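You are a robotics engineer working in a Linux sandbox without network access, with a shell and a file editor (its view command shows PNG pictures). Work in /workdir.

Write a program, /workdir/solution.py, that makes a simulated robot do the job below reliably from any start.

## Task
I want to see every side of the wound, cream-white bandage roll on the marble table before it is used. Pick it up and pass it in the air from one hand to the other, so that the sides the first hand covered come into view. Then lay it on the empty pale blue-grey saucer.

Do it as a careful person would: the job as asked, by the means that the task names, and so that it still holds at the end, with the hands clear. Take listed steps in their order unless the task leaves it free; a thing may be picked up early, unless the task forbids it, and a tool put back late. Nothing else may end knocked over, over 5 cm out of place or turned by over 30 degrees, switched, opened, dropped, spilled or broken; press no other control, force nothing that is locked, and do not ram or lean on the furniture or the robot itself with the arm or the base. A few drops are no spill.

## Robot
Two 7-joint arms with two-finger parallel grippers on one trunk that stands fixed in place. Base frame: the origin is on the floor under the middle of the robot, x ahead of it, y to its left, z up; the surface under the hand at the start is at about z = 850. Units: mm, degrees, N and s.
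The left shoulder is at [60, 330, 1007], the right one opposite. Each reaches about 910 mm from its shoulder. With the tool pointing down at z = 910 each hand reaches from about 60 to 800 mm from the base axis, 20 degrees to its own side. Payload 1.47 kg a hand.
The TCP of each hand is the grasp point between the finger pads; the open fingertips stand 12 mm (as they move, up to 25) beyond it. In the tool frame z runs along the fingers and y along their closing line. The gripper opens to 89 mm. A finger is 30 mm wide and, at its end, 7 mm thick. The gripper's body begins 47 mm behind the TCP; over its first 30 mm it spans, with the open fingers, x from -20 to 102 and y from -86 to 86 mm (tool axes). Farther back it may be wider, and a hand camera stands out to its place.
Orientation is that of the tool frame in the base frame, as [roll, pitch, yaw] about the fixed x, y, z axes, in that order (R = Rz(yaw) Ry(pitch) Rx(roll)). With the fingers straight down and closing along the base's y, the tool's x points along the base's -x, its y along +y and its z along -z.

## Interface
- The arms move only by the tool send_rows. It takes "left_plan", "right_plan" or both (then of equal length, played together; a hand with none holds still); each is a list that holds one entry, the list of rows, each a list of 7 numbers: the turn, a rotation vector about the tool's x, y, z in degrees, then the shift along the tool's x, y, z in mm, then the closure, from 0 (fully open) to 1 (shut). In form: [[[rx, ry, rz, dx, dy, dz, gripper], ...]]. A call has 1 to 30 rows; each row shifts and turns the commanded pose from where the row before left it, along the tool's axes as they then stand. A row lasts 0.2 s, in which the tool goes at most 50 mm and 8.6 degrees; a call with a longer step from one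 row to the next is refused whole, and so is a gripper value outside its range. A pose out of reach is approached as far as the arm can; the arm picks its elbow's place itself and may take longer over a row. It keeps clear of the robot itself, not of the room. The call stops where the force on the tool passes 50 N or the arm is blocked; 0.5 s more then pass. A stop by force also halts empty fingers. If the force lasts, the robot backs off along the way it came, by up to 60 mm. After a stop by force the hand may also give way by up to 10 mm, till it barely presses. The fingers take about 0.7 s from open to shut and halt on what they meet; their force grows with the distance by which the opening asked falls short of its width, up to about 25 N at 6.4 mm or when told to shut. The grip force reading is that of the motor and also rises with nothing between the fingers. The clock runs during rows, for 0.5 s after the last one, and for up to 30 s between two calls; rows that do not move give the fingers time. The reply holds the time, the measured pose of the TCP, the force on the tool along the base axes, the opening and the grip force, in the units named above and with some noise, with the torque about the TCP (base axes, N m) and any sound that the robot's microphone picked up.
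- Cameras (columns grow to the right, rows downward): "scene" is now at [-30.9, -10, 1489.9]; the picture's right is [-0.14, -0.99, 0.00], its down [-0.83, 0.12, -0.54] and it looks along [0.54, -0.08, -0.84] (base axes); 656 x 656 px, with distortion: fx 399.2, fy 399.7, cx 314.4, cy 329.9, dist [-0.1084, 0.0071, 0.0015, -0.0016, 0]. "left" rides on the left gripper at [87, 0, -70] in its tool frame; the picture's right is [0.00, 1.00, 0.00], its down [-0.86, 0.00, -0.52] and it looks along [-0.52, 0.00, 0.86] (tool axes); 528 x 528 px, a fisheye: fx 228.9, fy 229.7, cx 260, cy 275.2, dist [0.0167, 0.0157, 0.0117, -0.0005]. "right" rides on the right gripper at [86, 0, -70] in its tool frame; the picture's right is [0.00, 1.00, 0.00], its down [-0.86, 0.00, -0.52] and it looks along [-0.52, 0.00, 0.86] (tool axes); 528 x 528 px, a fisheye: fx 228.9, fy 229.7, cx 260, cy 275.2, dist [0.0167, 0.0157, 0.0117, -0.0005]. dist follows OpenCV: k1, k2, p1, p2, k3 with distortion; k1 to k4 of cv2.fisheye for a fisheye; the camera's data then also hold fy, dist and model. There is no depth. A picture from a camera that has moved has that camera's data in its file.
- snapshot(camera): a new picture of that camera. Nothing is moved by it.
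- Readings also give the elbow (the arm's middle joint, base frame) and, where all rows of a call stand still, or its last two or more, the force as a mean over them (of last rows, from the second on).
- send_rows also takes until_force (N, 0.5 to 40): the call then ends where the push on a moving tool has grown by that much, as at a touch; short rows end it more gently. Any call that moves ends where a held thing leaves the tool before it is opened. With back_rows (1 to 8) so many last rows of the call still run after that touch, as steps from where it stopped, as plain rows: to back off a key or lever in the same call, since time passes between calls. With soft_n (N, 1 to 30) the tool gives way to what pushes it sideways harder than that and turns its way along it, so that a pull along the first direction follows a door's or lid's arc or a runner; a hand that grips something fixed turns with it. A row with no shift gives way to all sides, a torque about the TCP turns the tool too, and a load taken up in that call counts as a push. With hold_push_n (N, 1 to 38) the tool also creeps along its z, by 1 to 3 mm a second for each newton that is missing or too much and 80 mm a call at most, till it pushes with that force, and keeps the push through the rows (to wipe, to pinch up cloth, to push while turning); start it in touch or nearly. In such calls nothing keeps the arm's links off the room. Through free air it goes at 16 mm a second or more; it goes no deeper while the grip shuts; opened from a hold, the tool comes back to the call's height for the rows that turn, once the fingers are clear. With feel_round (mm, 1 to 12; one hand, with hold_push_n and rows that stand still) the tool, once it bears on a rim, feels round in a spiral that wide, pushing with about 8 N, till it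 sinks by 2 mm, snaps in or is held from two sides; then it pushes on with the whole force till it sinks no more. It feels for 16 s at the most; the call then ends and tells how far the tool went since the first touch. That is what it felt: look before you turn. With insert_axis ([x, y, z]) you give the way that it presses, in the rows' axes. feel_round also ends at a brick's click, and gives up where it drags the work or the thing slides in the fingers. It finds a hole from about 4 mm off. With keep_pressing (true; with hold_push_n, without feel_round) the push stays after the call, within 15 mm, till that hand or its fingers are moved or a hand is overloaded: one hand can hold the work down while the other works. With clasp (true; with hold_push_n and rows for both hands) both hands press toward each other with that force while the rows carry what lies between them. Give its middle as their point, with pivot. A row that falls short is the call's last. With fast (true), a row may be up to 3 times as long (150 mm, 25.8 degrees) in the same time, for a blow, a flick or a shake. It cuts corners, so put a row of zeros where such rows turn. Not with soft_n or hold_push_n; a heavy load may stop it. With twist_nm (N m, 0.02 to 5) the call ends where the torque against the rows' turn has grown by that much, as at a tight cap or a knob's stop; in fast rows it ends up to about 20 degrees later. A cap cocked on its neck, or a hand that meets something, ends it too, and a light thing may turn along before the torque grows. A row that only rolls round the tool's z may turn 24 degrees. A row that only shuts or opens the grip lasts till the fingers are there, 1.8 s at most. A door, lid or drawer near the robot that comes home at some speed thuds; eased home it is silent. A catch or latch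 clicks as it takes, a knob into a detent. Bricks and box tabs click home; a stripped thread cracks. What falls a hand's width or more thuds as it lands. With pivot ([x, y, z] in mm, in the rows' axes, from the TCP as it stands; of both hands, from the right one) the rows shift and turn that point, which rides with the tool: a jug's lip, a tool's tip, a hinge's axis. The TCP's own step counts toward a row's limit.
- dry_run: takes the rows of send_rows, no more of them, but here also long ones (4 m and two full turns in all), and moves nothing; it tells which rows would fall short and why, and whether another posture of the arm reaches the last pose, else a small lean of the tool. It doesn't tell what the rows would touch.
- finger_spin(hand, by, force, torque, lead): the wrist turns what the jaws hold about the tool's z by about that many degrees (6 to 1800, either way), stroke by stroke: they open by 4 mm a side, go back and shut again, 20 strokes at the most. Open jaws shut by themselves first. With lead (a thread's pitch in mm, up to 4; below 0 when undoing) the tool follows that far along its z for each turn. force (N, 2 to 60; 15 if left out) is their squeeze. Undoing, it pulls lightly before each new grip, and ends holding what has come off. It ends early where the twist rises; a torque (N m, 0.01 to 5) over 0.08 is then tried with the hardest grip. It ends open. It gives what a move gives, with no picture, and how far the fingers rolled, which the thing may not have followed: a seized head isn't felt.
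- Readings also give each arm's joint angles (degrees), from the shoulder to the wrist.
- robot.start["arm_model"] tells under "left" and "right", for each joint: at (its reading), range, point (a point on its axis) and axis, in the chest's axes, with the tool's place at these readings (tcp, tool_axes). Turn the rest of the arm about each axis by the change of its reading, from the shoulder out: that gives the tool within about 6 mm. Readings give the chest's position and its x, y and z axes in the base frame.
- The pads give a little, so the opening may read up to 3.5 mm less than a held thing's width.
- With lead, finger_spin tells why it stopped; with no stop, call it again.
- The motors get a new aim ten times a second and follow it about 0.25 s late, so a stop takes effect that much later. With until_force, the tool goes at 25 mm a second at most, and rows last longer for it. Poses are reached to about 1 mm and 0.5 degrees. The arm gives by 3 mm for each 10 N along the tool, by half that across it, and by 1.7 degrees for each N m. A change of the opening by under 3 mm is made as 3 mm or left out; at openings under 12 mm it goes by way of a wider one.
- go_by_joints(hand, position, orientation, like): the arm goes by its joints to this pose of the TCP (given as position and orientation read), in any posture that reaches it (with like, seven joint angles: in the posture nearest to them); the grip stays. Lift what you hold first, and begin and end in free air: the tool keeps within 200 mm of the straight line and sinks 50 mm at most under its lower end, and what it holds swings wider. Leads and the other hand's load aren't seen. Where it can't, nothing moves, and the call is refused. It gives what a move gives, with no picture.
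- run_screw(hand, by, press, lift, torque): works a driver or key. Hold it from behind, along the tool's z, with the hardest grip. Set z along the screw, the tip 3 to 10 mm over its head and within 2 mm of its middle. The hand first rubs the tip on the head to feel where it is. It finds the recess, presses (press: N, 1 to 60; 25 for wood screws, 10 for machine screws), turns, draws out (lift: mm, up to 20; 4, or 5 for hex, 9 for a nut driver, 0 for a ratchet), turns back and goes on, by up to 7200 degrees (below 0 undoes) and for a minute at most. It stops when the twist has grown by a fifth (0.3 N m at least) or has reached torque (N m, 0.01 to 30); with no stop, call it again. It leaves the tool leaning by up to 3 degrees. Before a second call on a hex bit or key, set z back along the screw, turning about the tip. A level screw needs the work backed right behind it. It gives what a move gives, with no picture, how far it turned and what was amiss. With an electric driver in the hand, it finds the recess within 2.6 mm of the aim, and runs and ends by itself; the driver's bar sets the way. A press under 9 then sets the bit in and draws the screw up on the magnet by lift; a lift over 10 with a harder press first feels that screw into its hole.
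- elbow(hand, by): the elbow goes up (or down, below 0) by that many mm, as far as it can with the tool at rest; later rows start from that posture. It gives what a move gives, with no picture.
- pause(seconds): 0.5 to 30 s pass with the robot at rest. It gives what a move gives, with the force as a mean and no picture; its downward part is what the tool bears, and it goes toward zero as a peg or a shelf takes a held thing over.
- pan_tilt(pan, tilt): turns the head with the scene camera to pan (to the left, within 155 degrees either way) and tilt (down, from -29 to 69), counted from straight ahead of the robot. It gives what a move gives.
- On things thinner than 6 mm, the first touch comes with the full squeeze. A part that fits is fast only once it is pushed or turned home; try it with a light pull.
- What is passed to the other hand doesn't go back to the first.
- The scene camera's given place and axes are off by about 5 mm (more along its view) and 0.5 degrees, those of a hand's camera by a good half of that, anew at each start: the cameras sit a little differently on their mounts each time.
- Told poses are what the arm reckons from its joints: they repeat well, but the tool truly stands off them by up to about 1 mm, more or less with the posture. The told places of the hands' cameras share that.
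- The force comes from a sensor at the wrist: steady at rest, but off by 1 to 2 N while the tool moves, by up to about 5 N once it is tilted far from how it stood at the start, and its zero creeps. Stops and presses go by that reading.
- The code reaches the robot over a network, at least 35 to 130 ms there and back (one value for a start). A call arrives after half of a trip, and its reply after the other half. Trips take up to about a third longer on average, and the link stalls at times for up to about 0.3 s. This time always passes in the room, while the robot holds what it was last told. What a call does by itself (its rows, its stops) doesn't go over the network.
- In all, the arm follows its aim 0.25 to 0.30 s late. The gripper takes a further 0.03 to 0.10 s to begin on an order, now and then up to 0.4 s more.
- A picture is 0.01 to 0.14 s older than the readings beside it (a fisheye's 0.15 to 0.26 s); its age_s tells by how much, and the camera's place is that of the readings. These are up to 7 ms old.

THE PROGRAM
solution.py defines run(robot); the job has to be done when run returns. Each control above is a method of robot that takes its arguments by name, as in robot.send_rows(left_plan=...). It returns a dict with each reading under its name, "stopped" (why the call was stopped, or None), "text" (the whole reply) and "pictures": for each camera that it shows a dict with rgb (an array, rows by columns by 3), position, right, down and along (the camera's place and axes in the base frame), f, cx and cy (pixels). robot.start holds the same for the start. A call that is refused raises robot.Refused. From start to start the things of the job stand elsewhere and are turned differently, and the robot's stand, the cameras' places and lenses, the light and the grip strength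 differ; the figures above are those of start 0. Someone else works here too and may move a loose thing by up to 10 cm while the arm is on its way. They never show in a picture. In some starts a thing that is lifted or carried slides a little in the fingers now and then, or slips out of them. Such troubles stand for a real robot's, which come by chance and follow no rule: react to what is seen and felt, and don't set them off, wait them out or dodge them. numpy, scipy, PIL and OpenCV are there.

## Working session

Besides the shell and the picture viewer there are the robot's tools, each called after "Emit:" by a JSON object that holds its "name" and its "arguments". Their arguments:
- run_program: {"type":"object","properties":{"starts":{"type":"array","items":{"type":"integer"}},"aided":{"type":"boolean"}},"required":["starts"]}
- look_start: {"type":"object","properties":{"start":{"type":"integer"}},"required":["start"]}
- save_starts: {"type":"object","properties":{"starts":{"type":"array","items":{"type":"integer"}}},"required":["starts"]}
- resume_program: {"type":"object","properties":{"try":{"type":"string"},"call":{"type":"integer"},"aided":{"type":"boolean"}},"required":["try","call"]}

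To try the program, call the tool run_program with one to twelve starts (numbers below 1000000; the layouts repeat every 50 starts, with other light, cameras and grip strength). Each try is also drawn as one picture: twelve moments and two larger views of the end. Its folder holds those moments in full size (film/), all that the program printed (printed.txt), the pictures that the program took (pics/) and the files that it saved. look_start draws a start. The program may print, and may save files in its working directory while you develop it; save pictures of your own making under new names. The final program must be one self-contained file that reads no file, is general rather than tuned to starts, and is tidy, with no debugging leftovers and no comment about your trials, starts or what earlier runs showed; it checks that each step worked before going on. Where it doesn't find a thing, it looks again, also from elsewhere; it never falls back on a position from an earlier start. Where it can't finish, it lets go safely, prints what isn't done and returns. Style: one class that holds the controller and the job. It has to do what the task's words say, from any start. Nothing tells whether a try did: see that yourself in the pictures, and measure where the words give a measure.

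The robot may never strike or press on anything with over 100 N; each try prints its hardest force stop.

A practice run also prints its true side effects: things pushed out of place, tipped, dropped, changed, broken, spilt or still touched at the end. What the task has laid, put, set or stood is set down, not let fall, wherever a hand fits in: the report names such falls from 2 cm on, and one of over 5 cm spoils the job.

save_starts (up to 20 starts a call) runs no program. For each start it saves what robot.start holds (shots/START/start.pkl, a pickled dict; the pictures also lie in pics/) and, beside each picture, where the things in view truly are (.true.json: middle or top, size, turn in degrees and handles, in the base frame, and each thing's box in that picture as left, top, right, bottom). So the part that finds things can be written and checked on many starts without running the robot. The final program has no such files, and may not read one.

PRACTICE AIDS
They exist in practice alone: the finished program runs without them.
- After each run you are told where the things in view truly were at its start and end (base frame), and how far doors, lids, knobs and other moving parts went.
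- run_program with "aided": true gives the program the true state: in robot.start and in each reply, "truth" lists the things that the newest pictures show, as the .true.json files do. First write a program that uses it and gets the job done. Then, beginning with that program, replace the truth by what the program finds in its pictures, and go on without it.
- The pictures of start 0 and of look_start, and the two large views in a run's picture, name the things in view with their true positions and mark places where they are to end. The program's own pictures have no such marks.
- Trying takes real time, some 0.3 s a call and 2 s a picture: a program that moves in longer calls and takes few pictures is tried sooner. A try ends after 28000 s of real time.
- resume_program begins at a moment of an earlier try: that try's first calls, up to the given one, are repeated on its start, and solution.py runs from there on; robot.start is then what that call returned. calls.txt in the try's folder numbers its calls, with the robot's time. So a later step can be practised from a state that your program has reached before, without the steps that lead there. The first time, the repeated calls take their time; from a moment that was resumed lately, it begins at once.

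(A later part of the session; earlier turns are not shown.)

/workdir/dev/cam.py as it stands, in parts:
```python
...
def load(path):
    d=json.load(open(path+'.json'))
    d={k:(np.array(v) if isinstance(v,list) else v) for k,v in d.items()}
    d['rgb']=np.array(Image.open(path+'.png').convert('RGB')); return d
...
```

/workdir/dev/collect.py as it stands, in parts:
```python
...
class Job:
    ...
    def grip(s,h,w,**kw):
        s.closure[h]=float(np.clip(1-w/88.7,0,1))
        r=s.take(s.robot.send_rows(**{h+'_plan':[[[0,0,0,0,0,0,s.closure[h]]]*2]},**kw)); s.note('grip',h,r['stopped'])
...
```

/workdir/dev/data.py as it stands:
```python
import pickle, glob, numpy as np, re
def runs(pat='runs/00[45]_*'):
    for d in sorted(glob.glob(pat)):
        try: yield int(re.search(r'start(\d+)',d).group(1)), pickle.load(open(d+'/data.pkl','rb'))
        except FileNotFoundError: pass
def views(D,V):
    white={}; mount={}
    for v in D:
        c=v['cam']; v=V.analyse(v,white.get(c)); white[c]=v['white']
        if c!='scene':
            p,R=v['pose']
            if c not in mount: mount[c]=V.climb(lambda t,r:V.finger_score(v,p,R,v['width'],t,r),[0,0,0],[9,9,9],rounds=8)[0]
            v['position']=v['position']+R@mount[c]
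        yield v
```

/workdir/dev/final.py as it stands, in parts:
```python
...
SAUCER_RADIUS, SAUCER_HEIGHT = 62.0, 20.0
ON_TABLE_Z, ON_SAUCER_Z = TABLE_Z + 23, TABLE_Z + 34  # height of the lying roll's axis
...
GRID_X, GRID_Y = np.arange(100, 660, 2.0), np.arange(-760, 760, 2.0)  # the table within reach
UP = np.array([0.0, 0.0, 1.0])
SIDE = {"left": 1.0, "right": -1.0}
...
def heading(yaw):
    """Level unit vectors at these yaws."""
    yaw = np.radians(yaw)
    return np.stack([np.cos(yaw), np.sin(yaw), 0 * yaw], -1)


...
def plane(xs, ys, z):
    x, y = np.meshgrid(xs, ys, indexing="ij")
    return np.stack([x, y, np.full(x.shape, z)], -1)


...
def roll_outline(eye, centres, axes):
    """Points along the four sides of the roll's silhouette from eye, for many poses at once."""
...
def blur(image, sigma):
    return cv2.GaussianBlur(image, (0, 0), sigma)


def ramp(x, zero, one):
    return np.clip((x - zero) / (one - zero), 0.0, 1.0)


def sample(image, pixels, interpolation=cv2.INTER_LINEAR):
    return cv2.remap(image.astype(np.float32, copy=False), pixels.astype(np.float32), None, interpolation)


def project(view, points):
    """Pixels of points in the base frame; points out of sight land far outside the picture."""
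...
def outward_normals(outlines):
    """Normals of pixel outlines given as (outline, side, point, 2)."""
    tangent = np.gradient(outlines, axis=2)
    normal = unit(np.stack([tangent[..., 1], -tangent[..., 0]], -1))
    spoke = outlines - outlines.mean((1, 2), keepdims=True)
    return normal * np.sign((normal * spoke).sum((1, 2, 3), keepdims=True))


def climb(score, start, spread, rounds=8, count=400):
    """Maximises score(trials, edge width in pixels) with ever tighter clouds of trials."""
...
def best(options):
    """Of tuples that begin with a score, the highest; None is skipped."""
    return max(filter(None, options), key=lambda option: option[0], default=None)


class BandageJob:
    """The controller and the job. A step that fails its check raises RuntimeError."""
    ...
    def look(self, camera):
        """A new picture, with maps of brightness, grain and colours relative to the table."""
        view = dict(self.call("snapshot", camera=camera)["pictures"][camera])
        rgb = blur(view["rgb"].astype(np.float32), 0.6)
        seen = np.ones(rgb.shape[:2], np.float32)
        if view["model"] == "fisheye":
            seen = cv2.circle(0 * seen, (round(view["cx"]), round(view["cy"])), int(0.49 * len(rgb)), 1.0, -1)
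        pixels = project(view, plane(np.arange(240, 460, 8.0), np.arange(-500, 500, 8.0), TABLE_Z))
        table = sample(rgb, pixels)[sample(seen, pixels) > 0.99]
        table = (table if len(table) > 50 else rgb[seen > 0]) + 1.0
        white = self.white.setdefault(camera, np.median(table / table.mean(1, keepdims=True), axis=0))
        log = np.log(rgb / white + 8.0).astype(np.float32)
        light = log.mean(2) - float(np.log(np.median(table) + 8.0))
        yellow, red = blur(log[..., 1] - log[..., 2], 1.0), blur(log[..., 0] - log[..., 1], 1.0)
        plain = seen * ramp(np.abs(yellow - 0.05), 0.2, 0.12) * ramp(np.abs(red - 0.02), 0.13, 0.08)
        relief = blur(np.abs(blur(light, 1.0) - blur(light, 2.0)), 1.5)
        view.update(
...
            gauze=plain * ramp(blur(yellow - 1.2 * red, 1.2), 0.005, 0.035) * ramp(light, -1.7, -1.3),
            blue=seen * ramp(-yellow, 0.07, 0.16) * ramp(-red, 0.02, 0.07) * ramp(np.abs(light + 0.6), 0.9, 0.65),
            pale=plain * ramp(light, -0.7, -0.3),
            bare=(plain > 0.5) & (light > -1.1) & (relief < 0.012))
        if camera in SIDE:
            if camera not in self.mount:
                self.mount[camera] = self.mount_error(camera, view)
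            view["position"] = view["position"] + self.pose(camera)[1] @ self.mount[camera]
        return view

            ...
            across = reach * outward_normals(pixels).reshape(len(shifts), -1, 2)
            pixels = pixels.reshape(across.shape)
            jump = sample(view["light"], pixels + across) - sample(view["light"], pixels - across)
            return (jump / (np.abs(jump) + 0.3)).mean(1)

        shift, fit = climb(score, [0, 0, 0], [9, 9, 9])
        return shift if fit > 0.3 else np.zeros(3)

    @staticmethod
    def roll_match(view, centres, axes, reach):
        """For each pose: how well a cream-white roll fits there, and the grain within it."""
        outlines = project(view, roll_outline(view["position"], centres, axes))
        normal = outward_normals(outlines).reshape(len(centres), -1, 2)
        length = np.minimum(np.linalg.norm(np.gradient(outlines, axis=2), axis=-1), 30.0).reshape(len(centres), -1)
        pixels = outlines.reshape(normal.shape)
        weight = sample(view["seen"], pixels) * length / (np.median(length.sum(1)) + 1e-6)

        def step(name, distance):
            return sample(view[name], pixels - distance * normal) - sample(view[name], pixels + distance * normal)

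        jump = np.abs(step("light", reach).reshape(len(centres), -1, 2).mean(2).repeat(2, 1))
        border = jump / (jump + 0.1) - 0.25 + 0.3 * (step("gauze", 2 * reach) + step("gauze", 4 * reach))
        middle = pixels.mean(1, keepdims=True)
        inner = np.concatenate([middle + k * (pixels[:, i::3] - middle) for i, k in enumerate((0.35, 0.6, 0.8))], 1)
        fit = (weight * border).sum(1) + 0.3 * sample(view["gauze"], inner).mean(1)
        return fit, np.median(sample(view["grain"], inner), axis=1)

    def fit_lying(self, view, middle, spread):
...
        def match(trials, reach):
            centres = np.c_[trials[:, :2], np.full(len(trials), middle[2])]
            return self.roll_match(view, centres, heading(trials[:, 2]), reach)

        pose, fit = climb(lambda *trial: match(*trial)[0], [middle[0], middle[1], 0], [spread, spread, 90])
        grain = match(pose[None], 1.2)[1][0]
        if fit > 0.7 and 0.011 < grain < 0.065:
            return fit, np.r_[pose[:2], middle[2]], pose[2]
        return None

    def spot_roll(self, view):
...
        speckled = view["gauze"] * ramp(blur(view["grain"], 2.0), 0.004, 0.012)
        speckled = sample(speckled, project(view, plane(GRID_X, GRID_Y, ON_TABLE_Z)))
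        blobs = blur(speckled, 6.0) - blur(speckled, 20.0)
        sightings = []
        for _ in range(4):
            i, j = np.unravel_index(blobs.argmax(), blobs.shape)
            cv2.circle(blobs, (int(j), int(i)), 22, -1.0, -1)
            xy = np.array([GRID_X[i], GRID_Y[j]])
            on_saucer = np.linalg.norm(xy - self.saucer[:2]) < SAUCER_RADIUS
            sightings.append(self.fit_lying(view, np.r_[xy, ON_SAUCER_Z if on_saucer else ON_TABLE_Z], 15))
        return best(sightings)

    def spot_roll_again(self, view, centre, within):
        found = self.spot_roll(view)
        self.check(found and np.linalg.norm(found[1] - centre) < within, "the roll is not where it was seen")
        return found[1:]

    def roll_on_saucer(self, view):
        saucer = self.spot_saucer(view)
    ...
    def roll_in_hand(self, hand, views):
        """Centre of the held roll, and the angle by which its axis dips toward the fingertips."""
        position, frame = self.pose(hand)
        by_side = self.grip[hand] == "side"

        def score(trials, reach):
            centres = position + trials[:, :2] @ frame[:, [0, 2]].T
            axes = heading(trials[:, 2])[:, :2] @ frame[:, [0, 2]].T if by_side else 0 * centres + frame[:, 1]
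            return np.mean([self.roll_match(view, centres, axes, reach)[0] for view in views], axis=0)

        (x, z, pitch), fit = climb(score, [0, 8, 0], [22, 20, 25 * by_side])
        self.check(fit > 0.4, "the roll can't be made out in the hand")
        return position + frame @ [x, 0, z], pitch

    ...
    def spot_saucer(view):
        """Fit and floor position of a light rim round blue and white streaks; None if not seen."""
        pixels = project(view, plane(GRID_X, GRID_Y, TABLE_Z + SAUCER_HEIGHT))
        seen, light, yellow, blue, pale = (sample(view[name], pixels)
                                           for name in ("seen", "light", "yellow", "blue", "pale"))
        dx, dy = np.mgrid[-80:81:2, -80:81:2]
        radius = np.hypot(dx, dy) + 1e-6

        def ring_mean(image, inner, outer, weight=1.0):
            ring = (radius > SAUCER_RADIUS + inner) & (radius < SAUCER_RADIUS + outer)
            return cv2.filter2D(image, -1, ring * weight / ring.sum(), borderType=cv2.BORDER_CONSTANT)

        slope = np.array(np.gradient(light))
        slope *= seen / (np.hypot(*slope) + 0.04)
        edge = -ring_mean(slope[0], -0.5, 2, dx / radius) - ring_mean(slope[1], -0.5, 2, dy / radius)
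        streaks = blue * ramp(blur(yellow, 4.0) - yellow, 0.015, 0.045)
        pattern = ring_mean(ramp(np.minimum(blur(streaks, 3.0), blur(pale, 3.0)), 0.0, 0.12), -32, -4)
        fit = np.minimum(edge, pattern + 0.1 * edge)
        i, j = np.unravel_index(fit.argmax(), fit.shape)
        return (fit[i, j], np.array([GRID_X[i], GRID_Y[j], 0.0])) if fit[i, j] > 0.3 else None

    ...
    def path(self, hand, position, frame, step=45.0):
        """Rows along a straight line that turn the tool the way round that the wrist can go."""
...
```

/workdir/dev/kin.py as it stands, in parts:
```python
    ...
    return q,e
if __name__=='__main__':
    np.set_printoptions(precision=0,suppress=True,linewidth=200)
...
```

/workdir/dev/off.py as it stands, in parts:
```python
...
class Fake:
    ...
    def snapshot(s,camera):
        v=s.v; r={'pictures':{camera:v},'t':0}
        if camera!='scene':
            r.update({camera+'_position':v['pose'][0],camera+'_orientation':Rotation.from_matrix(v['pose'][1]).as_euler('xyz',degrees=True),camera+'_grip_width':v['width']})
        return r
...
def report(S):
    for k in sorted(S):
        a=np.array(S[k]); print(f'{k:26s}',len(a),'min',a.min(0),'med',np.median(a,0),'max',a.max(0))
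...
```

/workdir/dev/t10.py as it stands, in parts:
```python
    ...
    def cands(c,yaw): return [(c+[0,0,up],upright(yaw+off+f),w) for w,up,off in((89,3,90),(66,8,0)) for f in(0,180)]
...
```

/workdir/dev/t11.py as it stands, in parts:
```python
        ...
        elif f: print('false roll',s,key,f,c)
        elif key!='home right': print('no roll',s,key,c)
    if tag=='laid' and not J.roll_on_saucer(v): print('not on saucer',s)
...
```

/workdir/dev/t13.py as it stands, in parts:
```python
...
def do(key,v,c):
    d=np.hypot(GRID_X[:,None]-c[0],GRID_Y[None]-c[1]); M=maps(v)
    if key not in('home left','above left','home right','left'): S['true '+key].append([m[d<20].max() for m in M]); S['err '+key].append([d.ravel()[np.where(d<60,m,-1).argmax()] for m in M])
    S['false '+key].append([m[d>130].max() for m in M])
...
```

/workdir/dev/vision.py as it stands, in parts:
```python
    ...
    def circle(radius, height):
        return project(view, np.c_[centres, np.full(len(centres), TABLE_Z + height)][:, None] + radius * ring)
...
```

View /workdir/dev/a.png

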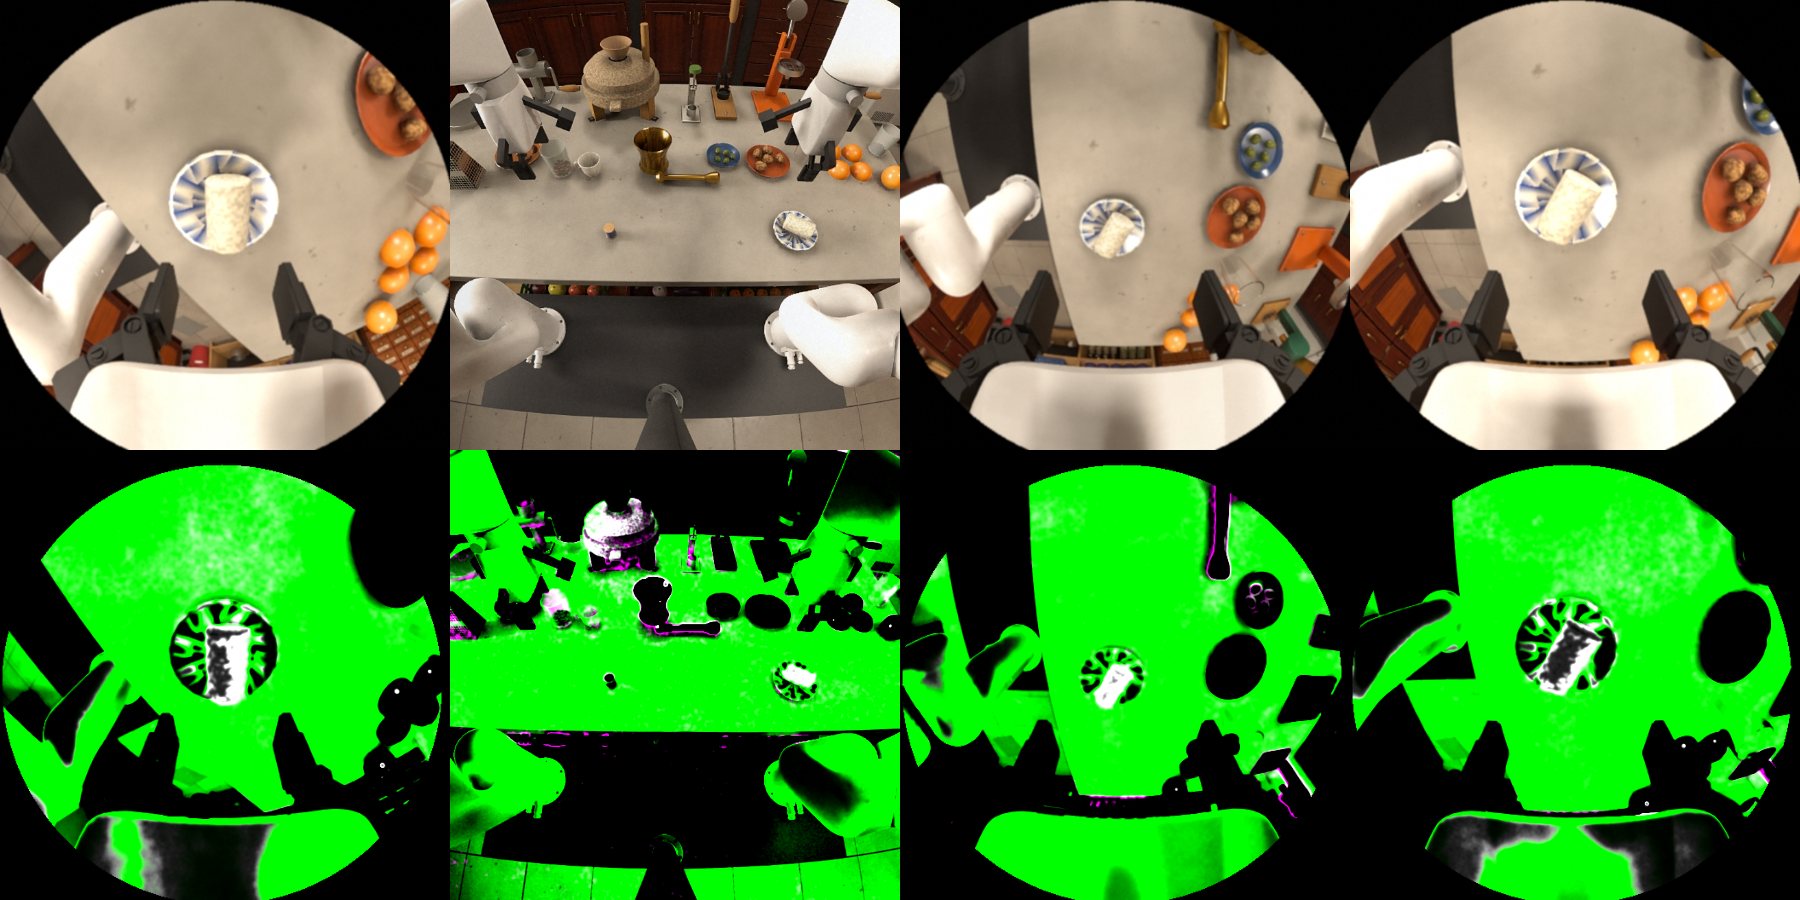

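```bash
cd /workdir; cat >> dev/off.py <<'EOF'
import json
def layout(s):
    th={}
    for c in ['scene','left','right']:
        for t in json.load(open(f'shots/{s%50}/pics/000_{c}.true.json'))['things']: th.setdefault(t['name'],t)
    return th
def corpus():
    """yields name, list of raw views with 'roll' (true centre or None), 'sau', 'kind'"""
    for s,D in runs():
        out=[]
        for v in D:
            v=dict(v); K=v['known']; v['sau']=np.r_[K['salad saucer']['centre'][:2],0]
            v['roll']=np.array(K['bandage roll']['centre']) if v['tag'] in('home','above','pre','laid','end') else None
            out.append(v)
        yield str(s),out,False
    for d in sorted(glob.glob('runs/00[67]_*')):
        s=int(re.search(r'start(\d+)',d).group(1)); K=layout(s); out=[]; was=False
        for v in pickle.load(open(d+'/views.pkl','rb'))[:15]:
            v['sau']=np.r_[K['salad saucer']['centre'][:2],0]; was|=v['holder'] is not None
            z=v['pose'][0][2] if 'pose' in v else 2000
            v['roll']=None if v['holder'] else v['sau']+[0,0,884] if was else np.array(K['bandage roll']['centre'])
            v['tag']=('meet' if abs(v['pose'][1][2,2])<.9 else 'home2' if z>1100 else 'over' if z>1000 else 'low') if v['holder'] and 'pose' in v else 'home2' if v['holder'] else ('end' if z>1100 else 'laid') if was else 'home' if z>1100 else 'above' if z>1000 else 'pre'
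            out.append(v)
        yield str(s),out,True
def augmented(seed=None):
    for name,D,cal in corpus():
        f=Fake(); J=BandageJob(f)
        if cal: J.mount={h:np.zeros(3) for h in SIDE}
        rng=np.random.default_rng([seed or 0,int(name)])
        A={c:(np.exp(rng.uniform(-.4,.25))*np.exp(rng.uniform(-.07,.07,3)),rng.uniform(.01,.9),rng.uniform(0,3)) for c in('scene','left','right')}
        for v in D:
            if v['tag'] in('gripped','show','meet2','facing','received'): continue
            if seed is not None:
                g,b,n=A[v['cam']]; v=dict(v); v['rgb']=(blur(v['rgb']*g,b)+rng.normal(0,n,v['rgb'].shape)).clip(0,255).astype(np.uint8)
            f.v=v; J.saucer=v['sau']; yield name,J,J.look(v['cam'])
EOF
cat > dev/t14.py <<'EOF'
from off import *
from multiprocessing import Pool
cv2.setNumThreads(1)
def feats(J,v,m,spread):
    def match(t,r): return J.roll_match(v,np.c_[t[:,:2],np.full(len(t),m[2])],heading(t[:,2]),r)
    p,f=climb(lambda *t:match(*t)[0],[m[0],m[1],0],[spread,spread,90])
    px=project(v,roll_outline(v['position'],np.r_[p[:2],m[2]][None],heading(p[2:]))).reshape(1,-1,2); mid=px.mean(1,keepdims=True)
    inner=np.concatenate([mid+k*(px-mid) for k in(.2,.4,.6,.8)],1)
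    return [*p[:2],f,100*match(p[None],1.2)[1][0],sample(v['gauze'],inner).mean(),(sample(v['rgb'].max(2),inner)>240).mean(),np.median(sample(v['light'],inner)),np.std(sample(v['light'],inner)),sample(v['blue'],inner).mean()]
def job(seed):
    R=[]
    for s,J,v in augmented(seed):
        key=v['tag']+' '+v['cam']
        if v['roll'] is not None:
            sp=v["gauze"] * ramp(blur(v["grain"], 2.0), 0.004, 0.012); sp=sample(sp, project(v, plane(GRID_X, GRID_Y, ON_TABLE_Z))); blobs=blur(sp,6.)-blur(sp,20.)
            for k in range(4):
                i,j=np.unravel_index(blobs.argmax(),blobs.shape); cv2.circle(blobs,(int(j),int(i)),22,-1.,-1); xy=np.array([GRID_X[i],GRID_Y[j]])
                F=feats(J,v,np.r_[xy,884 if np.linalg.norm(xy-J.saucer[:2])<62 else 873],15)
                R.append((seed,s,key,k,np.linalg.norm(F[:2]-v['roll'][:2]),F))
        if v['tag'] in('home','over','above') and J.spot_saucer(v): R.append((seed,s,'empty '+key,0,999,feats(J,v,J.saucer+884*UP,25)))
    return R
if __name__=='__main__':
    R=sum(Pool(2).map(job,[None,1]),[]); pickle.dump(R,open('dev/cands.pkl','wb'))
    for seed in(None,1):
        S=defaultdict(list); G=defaultdict(list)
        for sd,s,key,k,d,F in R:
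            if sd==seed: G[s,key].append((d,k,F))
        for (s,key),L in G.items():
            t=[x for x in L if x[0]<18]; fl=[x for x in L if x[0]>50]
            if t: d,k,F=max(t,key=lambda x:x[2][2]); S['true '+key].append([k]+F[2:])
            elif key not in('home right','end left','home left') and 'empty' not in key: print('missed',s,key)
            if fl: S['false '+key].append([0]+max(fl,key=lambda x:x[2][2])[2][2:])
        report(S)
EOF
time python dev/t14.py
```

```text
false above left           32 min [ 0.    0.27  0.57  0.09  0.   -1.67  0.04  0.  ] med [ 0.    0.66  2.17  0.68  0.   -0.38  0.09  0.  ] max [ 0.    0.9  16.01  0.99  0.89  0.34  0.67  0.  ]
false empty above left     14 min [ 0.    0.24  4.26  0.01  0.   -0.05  0.2   0.17] med [0.   0.35 4.91 0.06 0.08 0.09 0.25 0.28] max [0.   0.41 6.24 0.14 0.38 0.35 0.45 0.4 ]
false empty home left      5 min [0.   0.31 4.29 0.01 0.   0.05 0.16 0.14] med [0.   0.35 5.4  0.12 0.07 0.2  0.21 0.28] max [0.   0.4  6.85 0.16 0.34 0.25 0.27 0.33]
false empty home right     29 min [ 0.    0.29  3.41  0.    0.   -0.05  0.09  0.12] med [0.   0.35 5.6  0.04 0.07 0.22 0.19 0.27] max [0.   0.44 9.2  0.14 0.41 0.38 0.34 0.48]
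false empty home scene     32 min [0.   0.33 4.3  0.   0.   0.06 0.12 0.14] med [0.   0.39 6.4  0.02 0.09 0.22 0.19 0.24] max [0.   0.5  9.55 0.24 0.73 0.36 0.37 0.37]
false empty over right     32 min [ 0.    0.26  1.15  0.    0.   -0.22  0.04  0.  ] med [0.   0.49 2.02 0.65 0.   0.17 0.09 0.01] max [0.   0.68 5.64 1.   0.71 0.6  0.26 0.47]
false end left             1 min [ 0.    0.66  0.74  0.95  0.   -0.31  0.08  0.  ] med [ 0.    0.66  0.74  0.95  0.   -0.31  0.08  0.  ] max [ 0.    0.66  0.74  0.95  0.   -0.31  0.08  0.  ]
false end right            1 min [ 0.    0.47  6.05  0.12  0.   -0.56  0.27  0.39] med [ 0.    0.47  6.05  0.12  0.   -0.56  0.27  0.39] max [ 0.    0.47  6.05  0.12  0.   -0.56  0.27  0.39]
false end scene            19 min [ 0.    0.52  0.8   0.35  0.   -0.84  0.04  0.  ] med [ 0.    0.71  1.23  0.87  0.   -0.26  0.08  0.  ] max [ 0.    0.87  5.88  0.98  0.   -0.18  0.23  0.  ]
false home left            32 min [ 0.    0.38  0.41  0.11  0.   -0.62  0.02  0.  ] med [ 0.    0.58  1.14  0.71  0.   -0.31  0.09  0.  ] max [ 0.    0.83  5.58  0.97  0.04 -0.18  0.33  0.  ]
false home right           32 min [ 0.    0.32  0.49  0.01  0.   -1.59  0.03  0.  ] med [ 0.    0.52  8.7   0.22  0.   -0.73  0.31  0.  ] max [ 0.    1.11 15.89  0.72  0.04 -0.09  0.45  0.43]
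false home scene           32 min [ 0.    0.41  0.68  0.27  0.   -0.95  0.03  0.  ] med [ 0.    0.78  1.4   0.83  0.   -0.26  0.07  0.  ] max [ 0.    0.97  8.09  0.98  0.   -0.09  0.26  0.01]
false laid right           31 min [ 0.    0.17  0.32  0.    0.   -2.06  0.02  0.  ] med [ 0.    0.38  2.68  0.15  0.   -0.28  0.26  0.  ] max [ 0.    0.71 12.54  0.47  0.72  0.12  0.73  0.15]
false pre left             32 min [ 0.    0.28  0.7   0.08  0.   -1.58  0.06  0.  ] med [ 0.    0.61  3.13  0.63  0.   -0.36  0.21  0.  ] max [ 0.    1.   11.14  1.    0.07  0.07  0.81  0.01]
true above left            32 min [ 0.    1.11  1.83  0.85  0.   -0.02  0.12  0.  ] med [0.   1.21 2.46 0.94 0.02 0.18 0.18 0.  ] max [2.   1.34 3.27 0.98 0.81 0.32 0.28 0.  ]
true end right             1 min [0.   1.23 1.45 0.96 0.81 0.29 0.06 0.  ] med [0.   1.23 1.45 0.96 0.81 0.29 0.06 0.  ] max [0.   1.23 1.45 0.96 0.81 0.29 0.06 0.  ]
true end scene             19 min [ 0.    0.93  1.92  0.69  0.   -0.14  0.07  0.  ] med [0.   1.12 2.34 0.93 0.   0.2  0.16 0.  ] max [2.   1.27 3.17 1.   0.55 0.28 0.22 0.  ]
true home left             31 min [0.   0.48 2.02 0.36 0.   0.11 0.07 0.  ] med [0.   1.19 3.13 0.91 0.03 0.19 0.15 0.  ] max [1.   1.39 4.31 1.   0.88 0.3  0.49 0.  ]
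true home right            8 min [ 0.    0.24  2.11  0.09  0.   -0.22  0.18  0.  ] med [0.5  0.61 3.2  0.56 0.02 0.1  0.35 0.  ] max [3.   1.29 7.73 0.93 0.54 0.21 1.03 0.  ]
true home scene            32 min [0.   0.91 2.59 0.59 0.   0.02 0.12 0.  ] med [0.   1.21 3.46 0.96 0.03 0.14 0.16 0.  ] max [2.   1.33 4.63 1.   0.66 0.28 0.27 0.  ]
true laid right            31 min [0.   0.92 1.01 0.62 0.   0.08 0.07 0.  ] med [1.   1.09 1.91 0.97 0.01 0.26 0.1  0.  ] max [1.   1.22 2.67 1.   0.86 0.43 0.22 0.  ]
true pre left              32 min [ 0.    0.98  1.51  0.82  0.   -0.08  0.13  0.  ] med [0.   1.17 1.88 0.93 0.   0.15 0.17 0.  ] max [3.   1.25 2.44 0.98 0.59 0.35 0.24 0.  ]
false above left           32 min [ 0.    0.27  0.58  0.09  0.   -1.64  0.03  0.  ] med [ 0.    0.63  1.94  0.66  0.   -0.34  0.1   0.  ] max [ 0.    0.85 13.35  0.96  0.89  0.33  0.66  0.  ]
false empty above left     14 min [ 0.    0.16  2.65  0.    0.   -0.    0.16  0.03] med [0.   0.33 3.79 0.05 0.   0.1  0.25 0.26] max [0.   0.38 6.28 0.14 0.65 0.31 1.04 0.4 ]
false empty home left      5 min [0.   0.3  2.75 0.01 0.   0.04 0.12 0.14] med [0.   0.36 5.81 0.05 0.   0.22 0.2  0.25] max [0.   0.39 6.27 0.18 0.65 0.33 0.23 0.33]
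false empty home right     29 min [ 0.    0.2   3.41  0.01  0.   -0.06  0.11  0.13] med [0.   0.33 5.16 0.04 0.   0.21 0.18 0.25] max [0.   0.44 7.01 0.16 0.64 0.38 0.32 0.54]
false empty home scene     32 min [ 0.    0.31  2.75  0.    0.   -0.01  0.09  0.11] med [0.   0.37 5.55 0.02 0.   0.22 0.22 0.24] max [0.   0.51 9.59 0.24 0.8  0.37 0.35 0.65]
false empty over right     32 min [ 0.    0.23  1.16  0.01  0.   -0.21  0.03  0.  ] med [0.   0.46 1.86 0.59 0.   0.2  0.1  0.03] max [0.   0.67 7.02 1.   0.73 0.54 0.27 0.48]
false end left             1 min [ 0.    0.64  0.81  0.9   0.   -0.3   0.09  0.  ] med [ 0.    0.64  0.81  0.9   0.   -0.3   0.09  0.  ] max [ 0.    0.64  0.81  0.9   0.   -0.3   0.09  0.  ]
false end right            1 min [ 0.    0.36  3.27  0.07  0.   -1.29  0.11  0.  ] med [ 0.    0.36  3.27  0.07  0.   -1.29  0.11  0.  ] max [ 0.    0.36  3.27  0.07  0.   -1.29  0.11  0.  ]
false end scene            19 min [ 0.    0.46  0.7   0.32  0.   -0.84  0.04  0.  ] med [ 0.    0.68  1.1   0.81  0.   -0.26  0.07  0.  ] max [ 0.    0.86  4.62  0.97  0.   -0.18  0.21  0.  ]
false home left            32 min [ 0.    0.41  0.36  0.2   0.   -1.    0.02  0.  ] med [ 0.    0.62  1.02  0.77  0.   -0.3   0.07  0.  ] max [ 0.    0.82  9.81  0.98  0.14 -0.19  0.32  0.  ]
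false home right           32 min [ 0.    0.32  0.94  0.01  0.   -1.43  0.03  0.  ] med [ 0.    0.52  8.33  0.41  0.   -0.75  0.29  0.  ] max [ 0.    1.02 15.76  0.77  0.99  0.1   0.45  0.41]
false home scene           32 min [ 0.    0.42  0.69  0.24  0.   -1.06  0.03  0.  ] med [ 0.    0.74  1.2   0.75  0.   -0.26  0.08  0.  ] max [ 0.    0.99  5.54  0.97  0.   -0.12  0.23  0.01]
false laid right           31 min [ 0.    0.03  0.18  0.01  0.   -1.56  0.01  0.  ] med [ 0.    0.43  3.51  0.18  0.   -0.52  0.25  0.  ] max [ 0.    0.71 14.87  0.95  1.    0.14  0.83  0.04]
false pre left             32 min [ 0.    0.26  0.68  0.09  0.   -1.55  0.04  0.  ] med [ 0.    0.59  3.92  0.63  0.   -0.35  0.27  0.  ] max [ 0.    0.99 10.33  0.99  0.11 -0.01  0.82  0.  ]
true above left            32 min [ 0.    0.76  1.38  0.31  0.   -0.03  0.12  0.  ] med [0.   1.16 2.32 0.93 0.   0.17 0.17 0.  ] max [2.   1.29 3.01 0.99 0.89 0.32 0.26 0.  ]
true end right             1 min [2.   0.71 0.83 0.26 1.   0.21 0.03 0.06] med [2.   0.71 0.83 0.26 1.   0.21 0.03 0.06] max [2.   0.71 0.83 0.26 1.   0.21 0.03 0.06]
true end scene             19 min [ 0.    0.82  1.68  0.68  0.   -0.17  0.08  0.  ] med [0.   1.08 2.1  0.91 0.   0.21 0.16 0.  ] max [3.   1.26 2.73 1.   0.71 0.31 0.22 0.  ]
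true home left             30 min [0.   0.5  1.35 0.19 0.   0.1  0.05 0.  ] med [0.   1.14 2.75 0.9  0.   0.19 0.14 0.  ] max [3.   1.36 3.77 0.99 0.96 0.28 0.44 0.  ]
true home right            7 min [ 0.    0.25  2.23  0.09  0.   -0.22  0.17  0.  ] med [1.   0.65 2.52 0.63 0.   0.08 0.32 0.  ] max [3.   1.26 7.5  0.95 0.59 0.23 1.09 0.  ]
true home scene            32 min [0.   0.94 2.45 0.75 0.   0.01 0.12 0.  ] med [0.   1.15 3.31 0.95 0.   0.14 0.16 0.  ] max [2.   1.28 4.48 1.   0.84 0.29 0.26 0.  ]
true laid right            31 min [0.   0.55 0.42 0.22 0.   0.07 0.04 0.  ] med [0.   1.06 1.82 0.96 0.   0.25 0.1  0.  ] max [2.   1.23 2.61 1.   1.   0.42 0.22 0.15]
true pre left              32 min [ 0.    0.54  1.11  0.27  0.   -0.08  0.13  0.  ] med [0.   1.1  1.71 0.91 0.   0.14 0.16 0.  ] max [3.   1.24 2.33 0.98 0.86 0.34 0.23 0.  ]
real	1m41.097s
user	3m8.168s
sys	0m2.144s
```

```bash
cd /workdir; python - <<'EOF'
s=open('dev/final.py').read()
s=s.replace('''        relief = blur(np.abs(blur(light, 1.0) - blur(light, 2.0)), 1.5)
        view.update(
            seen=seen, light=light, yellow=yellow, grain=np.abs(blur(light, 0.7) - blur(light, 2.5)),
            gauze=plain * ramp(blur(yellow - 1.2 * red, 1.2), 0.005, 0.035) * ramp(light, -1.7, -1.3),
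''','''        cream = plain * ramp(blur(yellow - 1.2 * red, 1.2), 0.005, 0.035) * ramp(light, -1.7, -1.3)
        overexposed = seen * ramp(rgb.max(2), 235, 250) * ramp(rgb.min(2), 150, 180)
        relief = blur(np.abs(blur(light, 1.0) - blur(light, 2.0)), 1.5)
        view.update(
            seen=seen, light=light, yellow=yellow, relief=relief,
            gauze=np.maximum(cream, 0.7 * overexposed),
''')
a=s.index('    @staticmethod\n    def roll_match'); b=s.index('    def spot_roll_again')
s=s[:a]+'''    @staticmethod
    def roll_match(view, centres, axes, reach):
        """For each pose: how well a cream-white roll fits there, and how bright it is."""
        outlines = project(view, roll_outline(view["position"], centres, axes))
        normal = outward_normals(outlines).reshape(len(centres), -1, 2)
        length = np.minimum(np.linalg.norm(np.gradient(outlines, axis=2), axis=-1), 30.0).reshape(len(centres), -1)
        pixels = outlines.reshape(normal.shape)
        weight = sample(view["seen"], pixels) * length / (np.median(length.sum(1)) + 1e-6)

        def step(name, distance):
            return sample(view[name], pixels - distance * normal) - sample(view[name], pixels + distance * normal)

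        jump = np.abs(step("light", reach).reshape(len(centres), -1, 2).mean(2).repeat(2, 1))
        border = jump / (jump + 0.1) - 0.25 + 0.3 * (step("gauze", 2 * reach) + step("gauze", 4 * reach))
        middle = pixels.mean(1, keepdims=True)
        inner = np.concatenate([middle + k * (pixels[:, i::3] - middle) for i, k in enumerate((0.35, 0.6, 0.8))], 1)
        fit = (weight * border).sum(1) + 0.3 * sample(view["gauze"], inner).mean(1)
        return fit, np.median(sample(view["light"], inner), axis=1)

    def fit_lying(self, view, middle, spread):
        """Fit, centre and yaw of a roll that lies near middle; None if nothing like it does."""
        def score(trials, reach):
            centres = np.c_[trials[:, :2], np.full(len(trials), middle[2])]
            fit, light = self.roll_match(view, centres, heading(trials[:, 2]), reach)
            return fit - 0.4 * ramp(light, 0.0, -0.3)

        (x, y, yaw), fit = climb(score, [middle[0], middle[1], 0], [spread, spread, 90])
        return (fit, np.array([x, y, middle[2]]), yaw) if fit > 0.7 else None

    def spot_roll(self, view):
        """Fit, centre and yaw of the roll, on the table or on the saucer; None if it isn't seen."""
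        speckled = view["gauze"] * ramp(view["light"], -0.5, 0.0) * (0.3 + ramp(view["relief"], 0.002, 0.008))
        speckled = sample(speckled, project(view, plane(GRID_X, GRID_Y, ON_TABLE_Z)))
        blobs = blur(speckled, 6.0) - blur(speckled, 20.0)
        sightings = []
        for _ in range(4):
            i, j = np.unravel_index(blobs.argmax(), blobs.shape)
            cv2.circle(blobs, (int(j), int(i)), 22, -1.0, -1)
            xy = np.array([GRID_X[i], GRID_Y[j]])
            on_saucer = np.linalg.norm(xy - self.saucer[:2]) < SAUCER_RADIUS
            sightings.append(self.fit_lying(view, np.r_[xy, ON_SAUCER_Z if on_saucer else ON_TABLE_Z], 18))
        return best(sightings)

'''+s[b:]
open('dev/final.py','w').write(s)
EOF
cat > dev/t14.py <<'EOF'
import sys,re; sys.path.insert(0,'dev')
import final
exec(open('dev/final.py').read().replace('if fit > 0.7 else None','if fit > -9 else None').replace('return best(sightings)','return sightings').replace('if fit[i, j] > 0.3 else','if fit[i, j] > -9 else').replace('fit > 0.4, "the roll can','setattr(self,"fit",fit) or 1, "the roll can'),final.__dict__)
from off import *
from multiprocessing import Pool
cv2.setNumThreads(1)
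def job(seed):
    S=defaultdict(list); notes=[]
    for s,J,v in augmented(seed):
        key=v['tag']+' '+v['cam']
        if v['roll'] is not None:
            L=[(f[0],np.linalg.norm(f[1]-v['roll']),f[1]) for f in J.spot_roll(v)]
            t=[x for x in L if x[1]<18]; fl=[x for x in L if x[1]>50]
            if key not in('home right','end left','home left'):
                if t: S['roll true '+key].append(best(t)[:2])
                if not t or best(t)[0]<.8: notes.append(('weak',s,key,best(t)))
            if fl:
                S['roll false'].append([best(fl)[0]])
                if best(fl)[0]>.68: notes.append(('false',s,key,best(fl),best(t)))
        f=J.spot_saucer(v); e=np.linalg.norm(f[1]-v['sau'])
        if e<20 and v['tag'] in('home','above') and f[0]>.3: S['empty'].append([J.fit_lying(v,J.saucer+884*UP,25)[0]])
        if key in('home scene','over right','low right','laid right','end scene'):
            S['saucer true '+key].append([f[0],e])
        elif e>40: S['saucer false'].append([f[0]])
        if v['tag'] in('meet','low') and 'kind' in v:
            J.grip[v['cam']]=v['kind']; p,pitch=J.roll_in_hand(v['cam'],[v]); S['held'].append([J.fit,np.linalg.norm(p-v['known']['bandage roll']['centre']),pitch-v['pitch']])
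    return S,notes
if __name__=='__main__':
    for S,notes in Pool(2).map(job,[None if a=='-' else int(a) for a in sys.argv[1:]]):
        report(S)
        for n in notes: print(*n)
EOF
time python dev/t14.py - 1 | sed 's/np.float64//g; s/array//g' | sed -E 's/([0-9]\.[0-9]{2})[0-9]+/\1/g'
```

```text
empty                      80 min [0.23] med [0.4] max [0.64]
held                       36 min [ 0.72  0.31 -3.45] med [1.12 1.25 0.  ] max [1.29 2.9  4.13]
roll false                 213 min [0.02] med [0.41] max [0.83]
roll true above left       32 min [1.11 0.26] med [1.21 1.54] max [1.34 3.1 ]
roll true end right        1 min [1.18 3.59] med [1.18 3.59] max [1.18 3.59]
roll true end scene        19 min [0.95 1.68] med [1.11 6.17] max [ 1.27 13.25]
roll true home scene       32 min [1.06 0.72] med [1.21 6.44] max [ 1.33 13.52]
roll true laid right       32 min [0.88 0.16] med [1.08 0.85] max [1.22 4.47]
roll true pre left         32 min [0.96 0.12] med [1.16 1.6 ] max [1.25 3.16]
saucer false               79 min [0.03] med [0.11] max [0.29]
saucer true end scene      19 min [0.67 1.  ] med [0.76 5.39] max [ 0.81 13.45]
saucer true home scene     32 min [0.54 1.  ] med [0.8  5.24] max [ 0.84 13.45]
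saucer true laid right     32 min [0.52 0.  ] med [0.72 1.  ] max [0.76 2.83]
saucer true low right      33 min [0.37 0.  ] med [0.5 1. ] max [0.61 2.24]
saucer true over right     33 min [0.51 0.  ] med [0.57 1.  ] max [0.78 2.83]
false 50 pre left ((0.76), (539.27), ([630.69, 610.15, 873.  ])) ((1.22), (0.98), ([363.  , 141.02, 873.  ]))
false 67 above left ((0.68), (396.38), ([384.38, 234.09, 873.  ])) ((1.28), (0.81), ([ 369.07, -162.81,  873.  ]))
false 67 pre left ((0.83), (746.65), ([590.48, 551.05, 873.  ])) ((1.19), (1.36), ([ 370.06, -162.87,  873.  ]))
false 101 pre left ((0.73), (270.55), ([130.19, 388.4 , 873.  ])) ((1.12), (1.79), ([363.85, 255.38, 873.  ]))
false 112 home scene ((0.68), (924.99), ([ 681.96, -768.54,  873.  ])) ((1.23), (9.14), ([195.88,  24.65, 873.  ]))
empty                      80 min [0.23] med [0.38] max [0.65]
held                       36 min [ 0.51  0.1  -6.65] med [1.08 1.3  0.  ] max [ 1.28 24.13  3.17]
roll false                 213 min [0.08] med [0.42] max [0.8]
roll true above left       32 min [1.02 0.32] med [1.17 1.56] max [1.29 2.95]
roll true end scene        19 min [0.88 1.78] med [1.07 6.39] max [ 1.27 13.16]
roll true home scene       32 min [1.02 0.84] med [1.15 6.52] max [ 1.29 14.1 ]
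roll true laid right       30 min [0.59 0.19] med [1.06 0.94] max [1.23 4.34]
roll true pre left         32 min [0.84 0.23] med [1.09 1.57] max [1.23 3.17]
saucer false               79 min [0.03] med [0.11] max [0.31]
saucer true end scene      19 min [0.65 1.  ] med [0.74 5.39] max [ 0.79 12.21]
saucer true home scene     32 min [0.37 0.  ] med [0.78 5.24] max [ 0.83 13.45]
saucer true laid right     32 min [0.52 0.  ] med [0.72 1.  ] max [0.78 2.83]
saucer true low right      33 min [0.38 0.  ] med [0.5 1. ] max [0.63 2.24]
saucer true over right     33 min [0.51 0.  ] med [0.56 1.  ] max [0.78 2.83]
false 13 end scene ((0.74), (613.28), ([101.49, 502.98, 873.  ])) ((1.27), (6.38), ([339.72, -59.7 , 884.  ]))
false 50 pre left ((0.71), (543.72), ([631.51, 614.79, 873.  ])) ((1.20), (0.80), ([362.7 , 141.25, 873.  ]))
false 53 home right ((0.70), (738.63), ([ 205.21, -718.4 ,  873.  ])) ((0.44), (0.60), ([293.37,  14.52, 873.  ]))
weak 53 laid right ((0.59), (1.47), ([ 312.37, -161.33,  884.  ]))
false 67 home left ((0.76), (828.88), ([680.74, 606.03, 873.  ])) None
false 67 pre left ((0.79), (751.37), ([591.46, 555.69, 873.  ])) ((1.17), (1.11), ([ 369.94, -162.61,  873.  ]))
false 101 pre left ((0.69), (272.36), ([127.8 , 387.86, 873.  ])) ((1.07), (1.69), ([363.96, 255.33, 873.  ]))
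weak 102 laid right None
weak 102 end right None
weak 102 laid right None
false 112 home scene ((0.68), (925.03), ([ 682.26, -768.41,  873.  ])) ((1.22), (9.07), ([195.95,  24.61, 873.  ]))
real	1m46.121s
user	3m23.664s
sys	0m2.552s
```

```bash
cd /workdir; cat > dev/t15.py <<'EOF'
import sys,re; sys.path.insert(0,'dev')
import final
exec(open('dev/final.py').read().replace('fit > 0.4, "the roll can','setattr(self,"fit",fit) or 1, "the roll can'),final.__dict__)
from off import *
from multiprocessing import Pool
cv2.setNumThreads(1)
def job(seed):
    out=[];F=[]
    for s,J,v in augmented(seed):
        if int(s)>=100: break
        if v['tag'] in('meet','low','over') and 'kind' in v:
            J.grip[v['cam']]=v['kind']; p,pitch=J.roll_in_hand(v['cam'],[v]); c=np.array(v['known']['bandage roll']['centre']); R=v['pose'][1]; F.append(J.fit)
            if np.linalg.norm(p-c)>4.5 or J.fit<.6:
                print(seed,s,v['tag'],v['kind'],round(J.fit,2),R.T@(p-c),round(pitch-v['pitch']),J.mount[v['cam']])
                im=v['rgb'].copy(); ax=R[:,0] if v['kind']=='side' else R[:,1]
                for q,col in((p,(255,0,0)),(c,(0,255,0))):
                    for x,y in project(v,roll_outline(v['position'],q[None],ax[None])).reshape(-1,2): cv2.circle(im,(int(x),int(y)),1,col,-1)
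                g=np.dstack([v['gauze']*255]*3).astype(np.uint8)
                out.append(np.vstack([im[140:470,110:420],g[140:470,110:420]]))
    print(seed,np.percentile(F,[0,10,50]))
    return out
if __name__=='__main__':
    ims=sum(Pool(2).map(job,[1,2,3,4]),[])
    if ims: cv2.imwrite('dev/a.png',np.hstack(ims[:6])[...,::-1])
EOF
time python dev/t15.py
```

```text
2 4 over side 0.59 [25.12 -0.33 -2.31] 22 [ 0.92 -2.52 -3.27]
2 [0.59 0.81 1.  ]
3 13 over side 0.63 [21.48  0.11 -0.25] 5 [-0.74  1.45 -2.15]
3 [0.63 0.83 1.04]
1 13 over side 0.64 [21.17  0.11  0.03] 5 [-0.78  1.46 -2.09]
1 53 over ends 0.52 [  9.22   0.46 -22.92] 0 [ 0.7   1.6  -1.47]
1 53 low ends 0.51 [  8.88  -0.03 -22.44] 0 [ 0.7   1.6  -1.47]
1 [0.51 0.78 1.  ]
4 13 over side 0.66 [21.2   0.11  0.02] 5 [-0.75  1.47 -2.21]
4 4 over side 0.57 [23.79 -0.33  3.76] 13 [ 0.88 -2.52 -3.26]
4 [0.57 0.79 1.02]
real	0m33.929s
user	1m4.525s
sys	0m1.004s
```

View /workdir/dev/a.png

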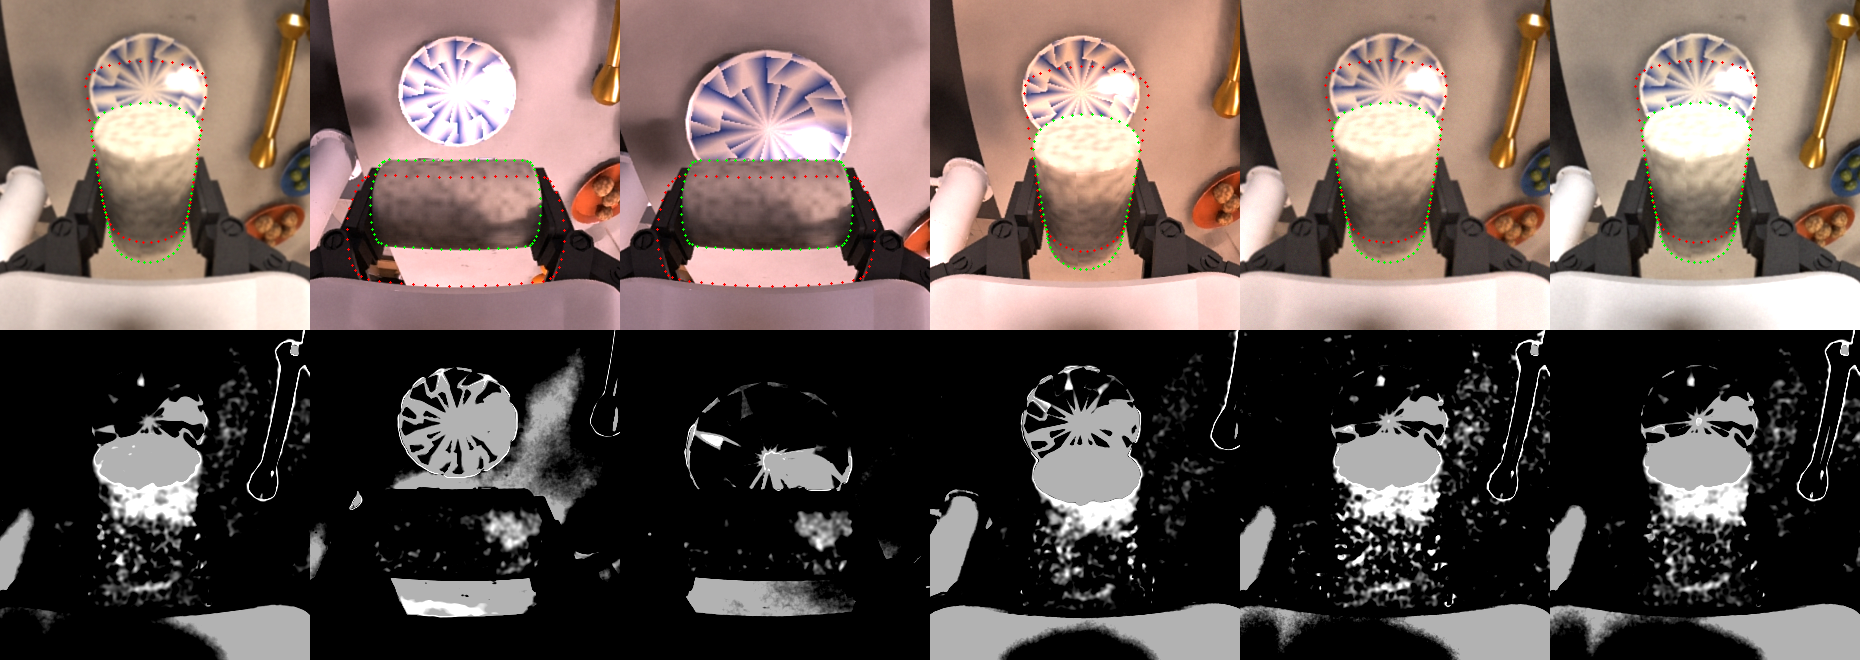

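```bash
cd /workdir; cat > dev/t16.py <<'EOF'
from off import *
from multiprocessing import Pool
cv2.setNumThreads(1)
def terms(view,centres,axes,reach):
    outlines = project(view, roll_outline(view["position"], centres, axes))
    normal = outward_normals(outlines).reshape(len(centres), -1, 2)
    length = np.minimum(np.linalg.norm(np.gradient(outlines, axis=2), axis=-1), 30.0).reshape(len(centres), -1)
    pixels = outlines.reshape(normal.shape)
    w0 = sample(view["seen"], pixels) * length / (np.median(length.sum(1)) + 1e-6)
    w1 = sample(view["seen"], pixels) * length / (length.sum(1,keepdims=True) + 1e-6)
    def step(name, distance): return sample(view[name], pixels - distance * normal) - sample(view[name], pixels + distance * normal)
    jump = np.abs(step("light", reach).reshape(len(centres), -1, 2).mean(2).repeat(2, 1))
    e=jump/(jump+.1)-.25; e2=jump/(jump+.04)-.4; g=step("gauze", 2 * reach) + step("gauze", 4 * reach)
    middle = pixels.mean(1, keepdims=True)
    inner = np.concatenate([middle + k * (pixels[:, i::3] - middle) for i, k in enumerate((0.35, 0.6, 0.8))], 1)
    ins=sample(view["gauze"], inner).mean(1)
    fo=(w1*(sample(view['foreign'],pixels-3*reach*normal)+sample(view['foreign'],pixels-8*normal))/2).sum(1); fi=sample(view['foreign'],inner).mean(1)
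    A=(w0*(e+.3*g)).sum(1)+.3*ins; B=(w1*(e+.3*g)).sum(1)+.3*ins; C=(w1*(e2+.3*g)).sum(1)+.3*ins
    return np.array([A,B,B-fo,B-fo-fi,C,C-fo-fi])
def job(seed):
    out=[]
    for s,J,v in augmented(seed):
        if int(s)>=100: break
        if v['tag'] in('meet','low','over') and 'kind' in v:
            v['foreign']=np.maximum(ramp(np.abs(v['yellow']-.05),.22,.32),ramp(v['light'],-1.1,-1.4)).astype(np.float32)
            position,frame=v['pose']; by_side=v['kind']=='side'; c=frame.T@(np.array(v['known']['bandage roll']['centre'])-position)
            def sc(trials,reach):
                centres = position + trials[:, :2] @ frame[:, [0, 2]].T
                axes = heading(trials[:, 2])[:, :2] @ frame[:, [0, 2]].T if by_side else 0 * centres + frame[:, 1]
                return terms(v,centres,axes,reach)
            G=np.array(np.meshgrid(np.arange(-26,27,1.5),np.arange(-18,30,1.5),np.arange(-24,25,4.) if by_side else [0.])).reshape(3,-1).T
            V=sc(G,1.5); d=np.hypot(G[:,0]-c[0],G[:,1]-c[2])
            out.append(np.r_[V[:,d<4].max(1)-V[:,d>9].max(1),d[V.argmax(1)],V[:,d<4].max(1)])
    return np.array(out)
if __name__=='__main__':
    for o in Pool(2).map(job,[None,1,2,4]): print('margin min',o[:,:6].min(0),'p10',np.percentile(o[:,:6],10,axis=0),'err max',o[:,6:12].max(0),'mean',o[:,6:12].mean(0),'fit min',o[:,12:].min(0))
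EOF
time python dev/t16.py
```

```text
margin min [ 0.04 -0.   -0.11 -0.17 -0.03 -0.19] p10 [0.12 0.12 0.13 0.1  0.1  0.07] err max [ 3.05 10.09 10.87 10.87 10.45 10.28] mean [1.19 1.42 1.56 1.59 1.54 1.79] fit min [0.73 0.73 0.72 0.7  0.68 0.68]
margin min [-0.23 -0.18 -0.09 -0.13 -0.23 -0.16] p10 [0.11 0.1  0.12 0.08 0.08 0.04] err max [24.53 22.   25.15 25.15 22.   25.93] mean [2.07 2.   2.43 2.55 2.13 2.58] fit min [0.41 0.42 0.36 0.35 0.36 0.29]
margin min [-0.02  0.04 -0.05 -0.11  0.01 -0.14] p10 [0.12 0.12 0.12 0.1  0.09 0.06] err max [25.4   2.98 10.87 10.87  2.98 17.45] mean [1.74 1.3  1.64 1.65 1.37 2.18] fit min [0.71 0.72 0.69 0.68 0.69 0.65]
margin min [-0.02 -0.01 -0.11 -0.18 -0.04 -0.2 ] p10 [0.09 0.09 0.11 0.08 0.08 0.05] err max [21.52  9.04 13.34 13.34  9.04 13.34] mean [1.59 1.49 1.67 1.81 1.49 1.93] fit min [0.72 0.73 0.67 0.66 0.71 0.65]
real	0m49.924s
user	1m30.477s
sys	0m3.699s
```

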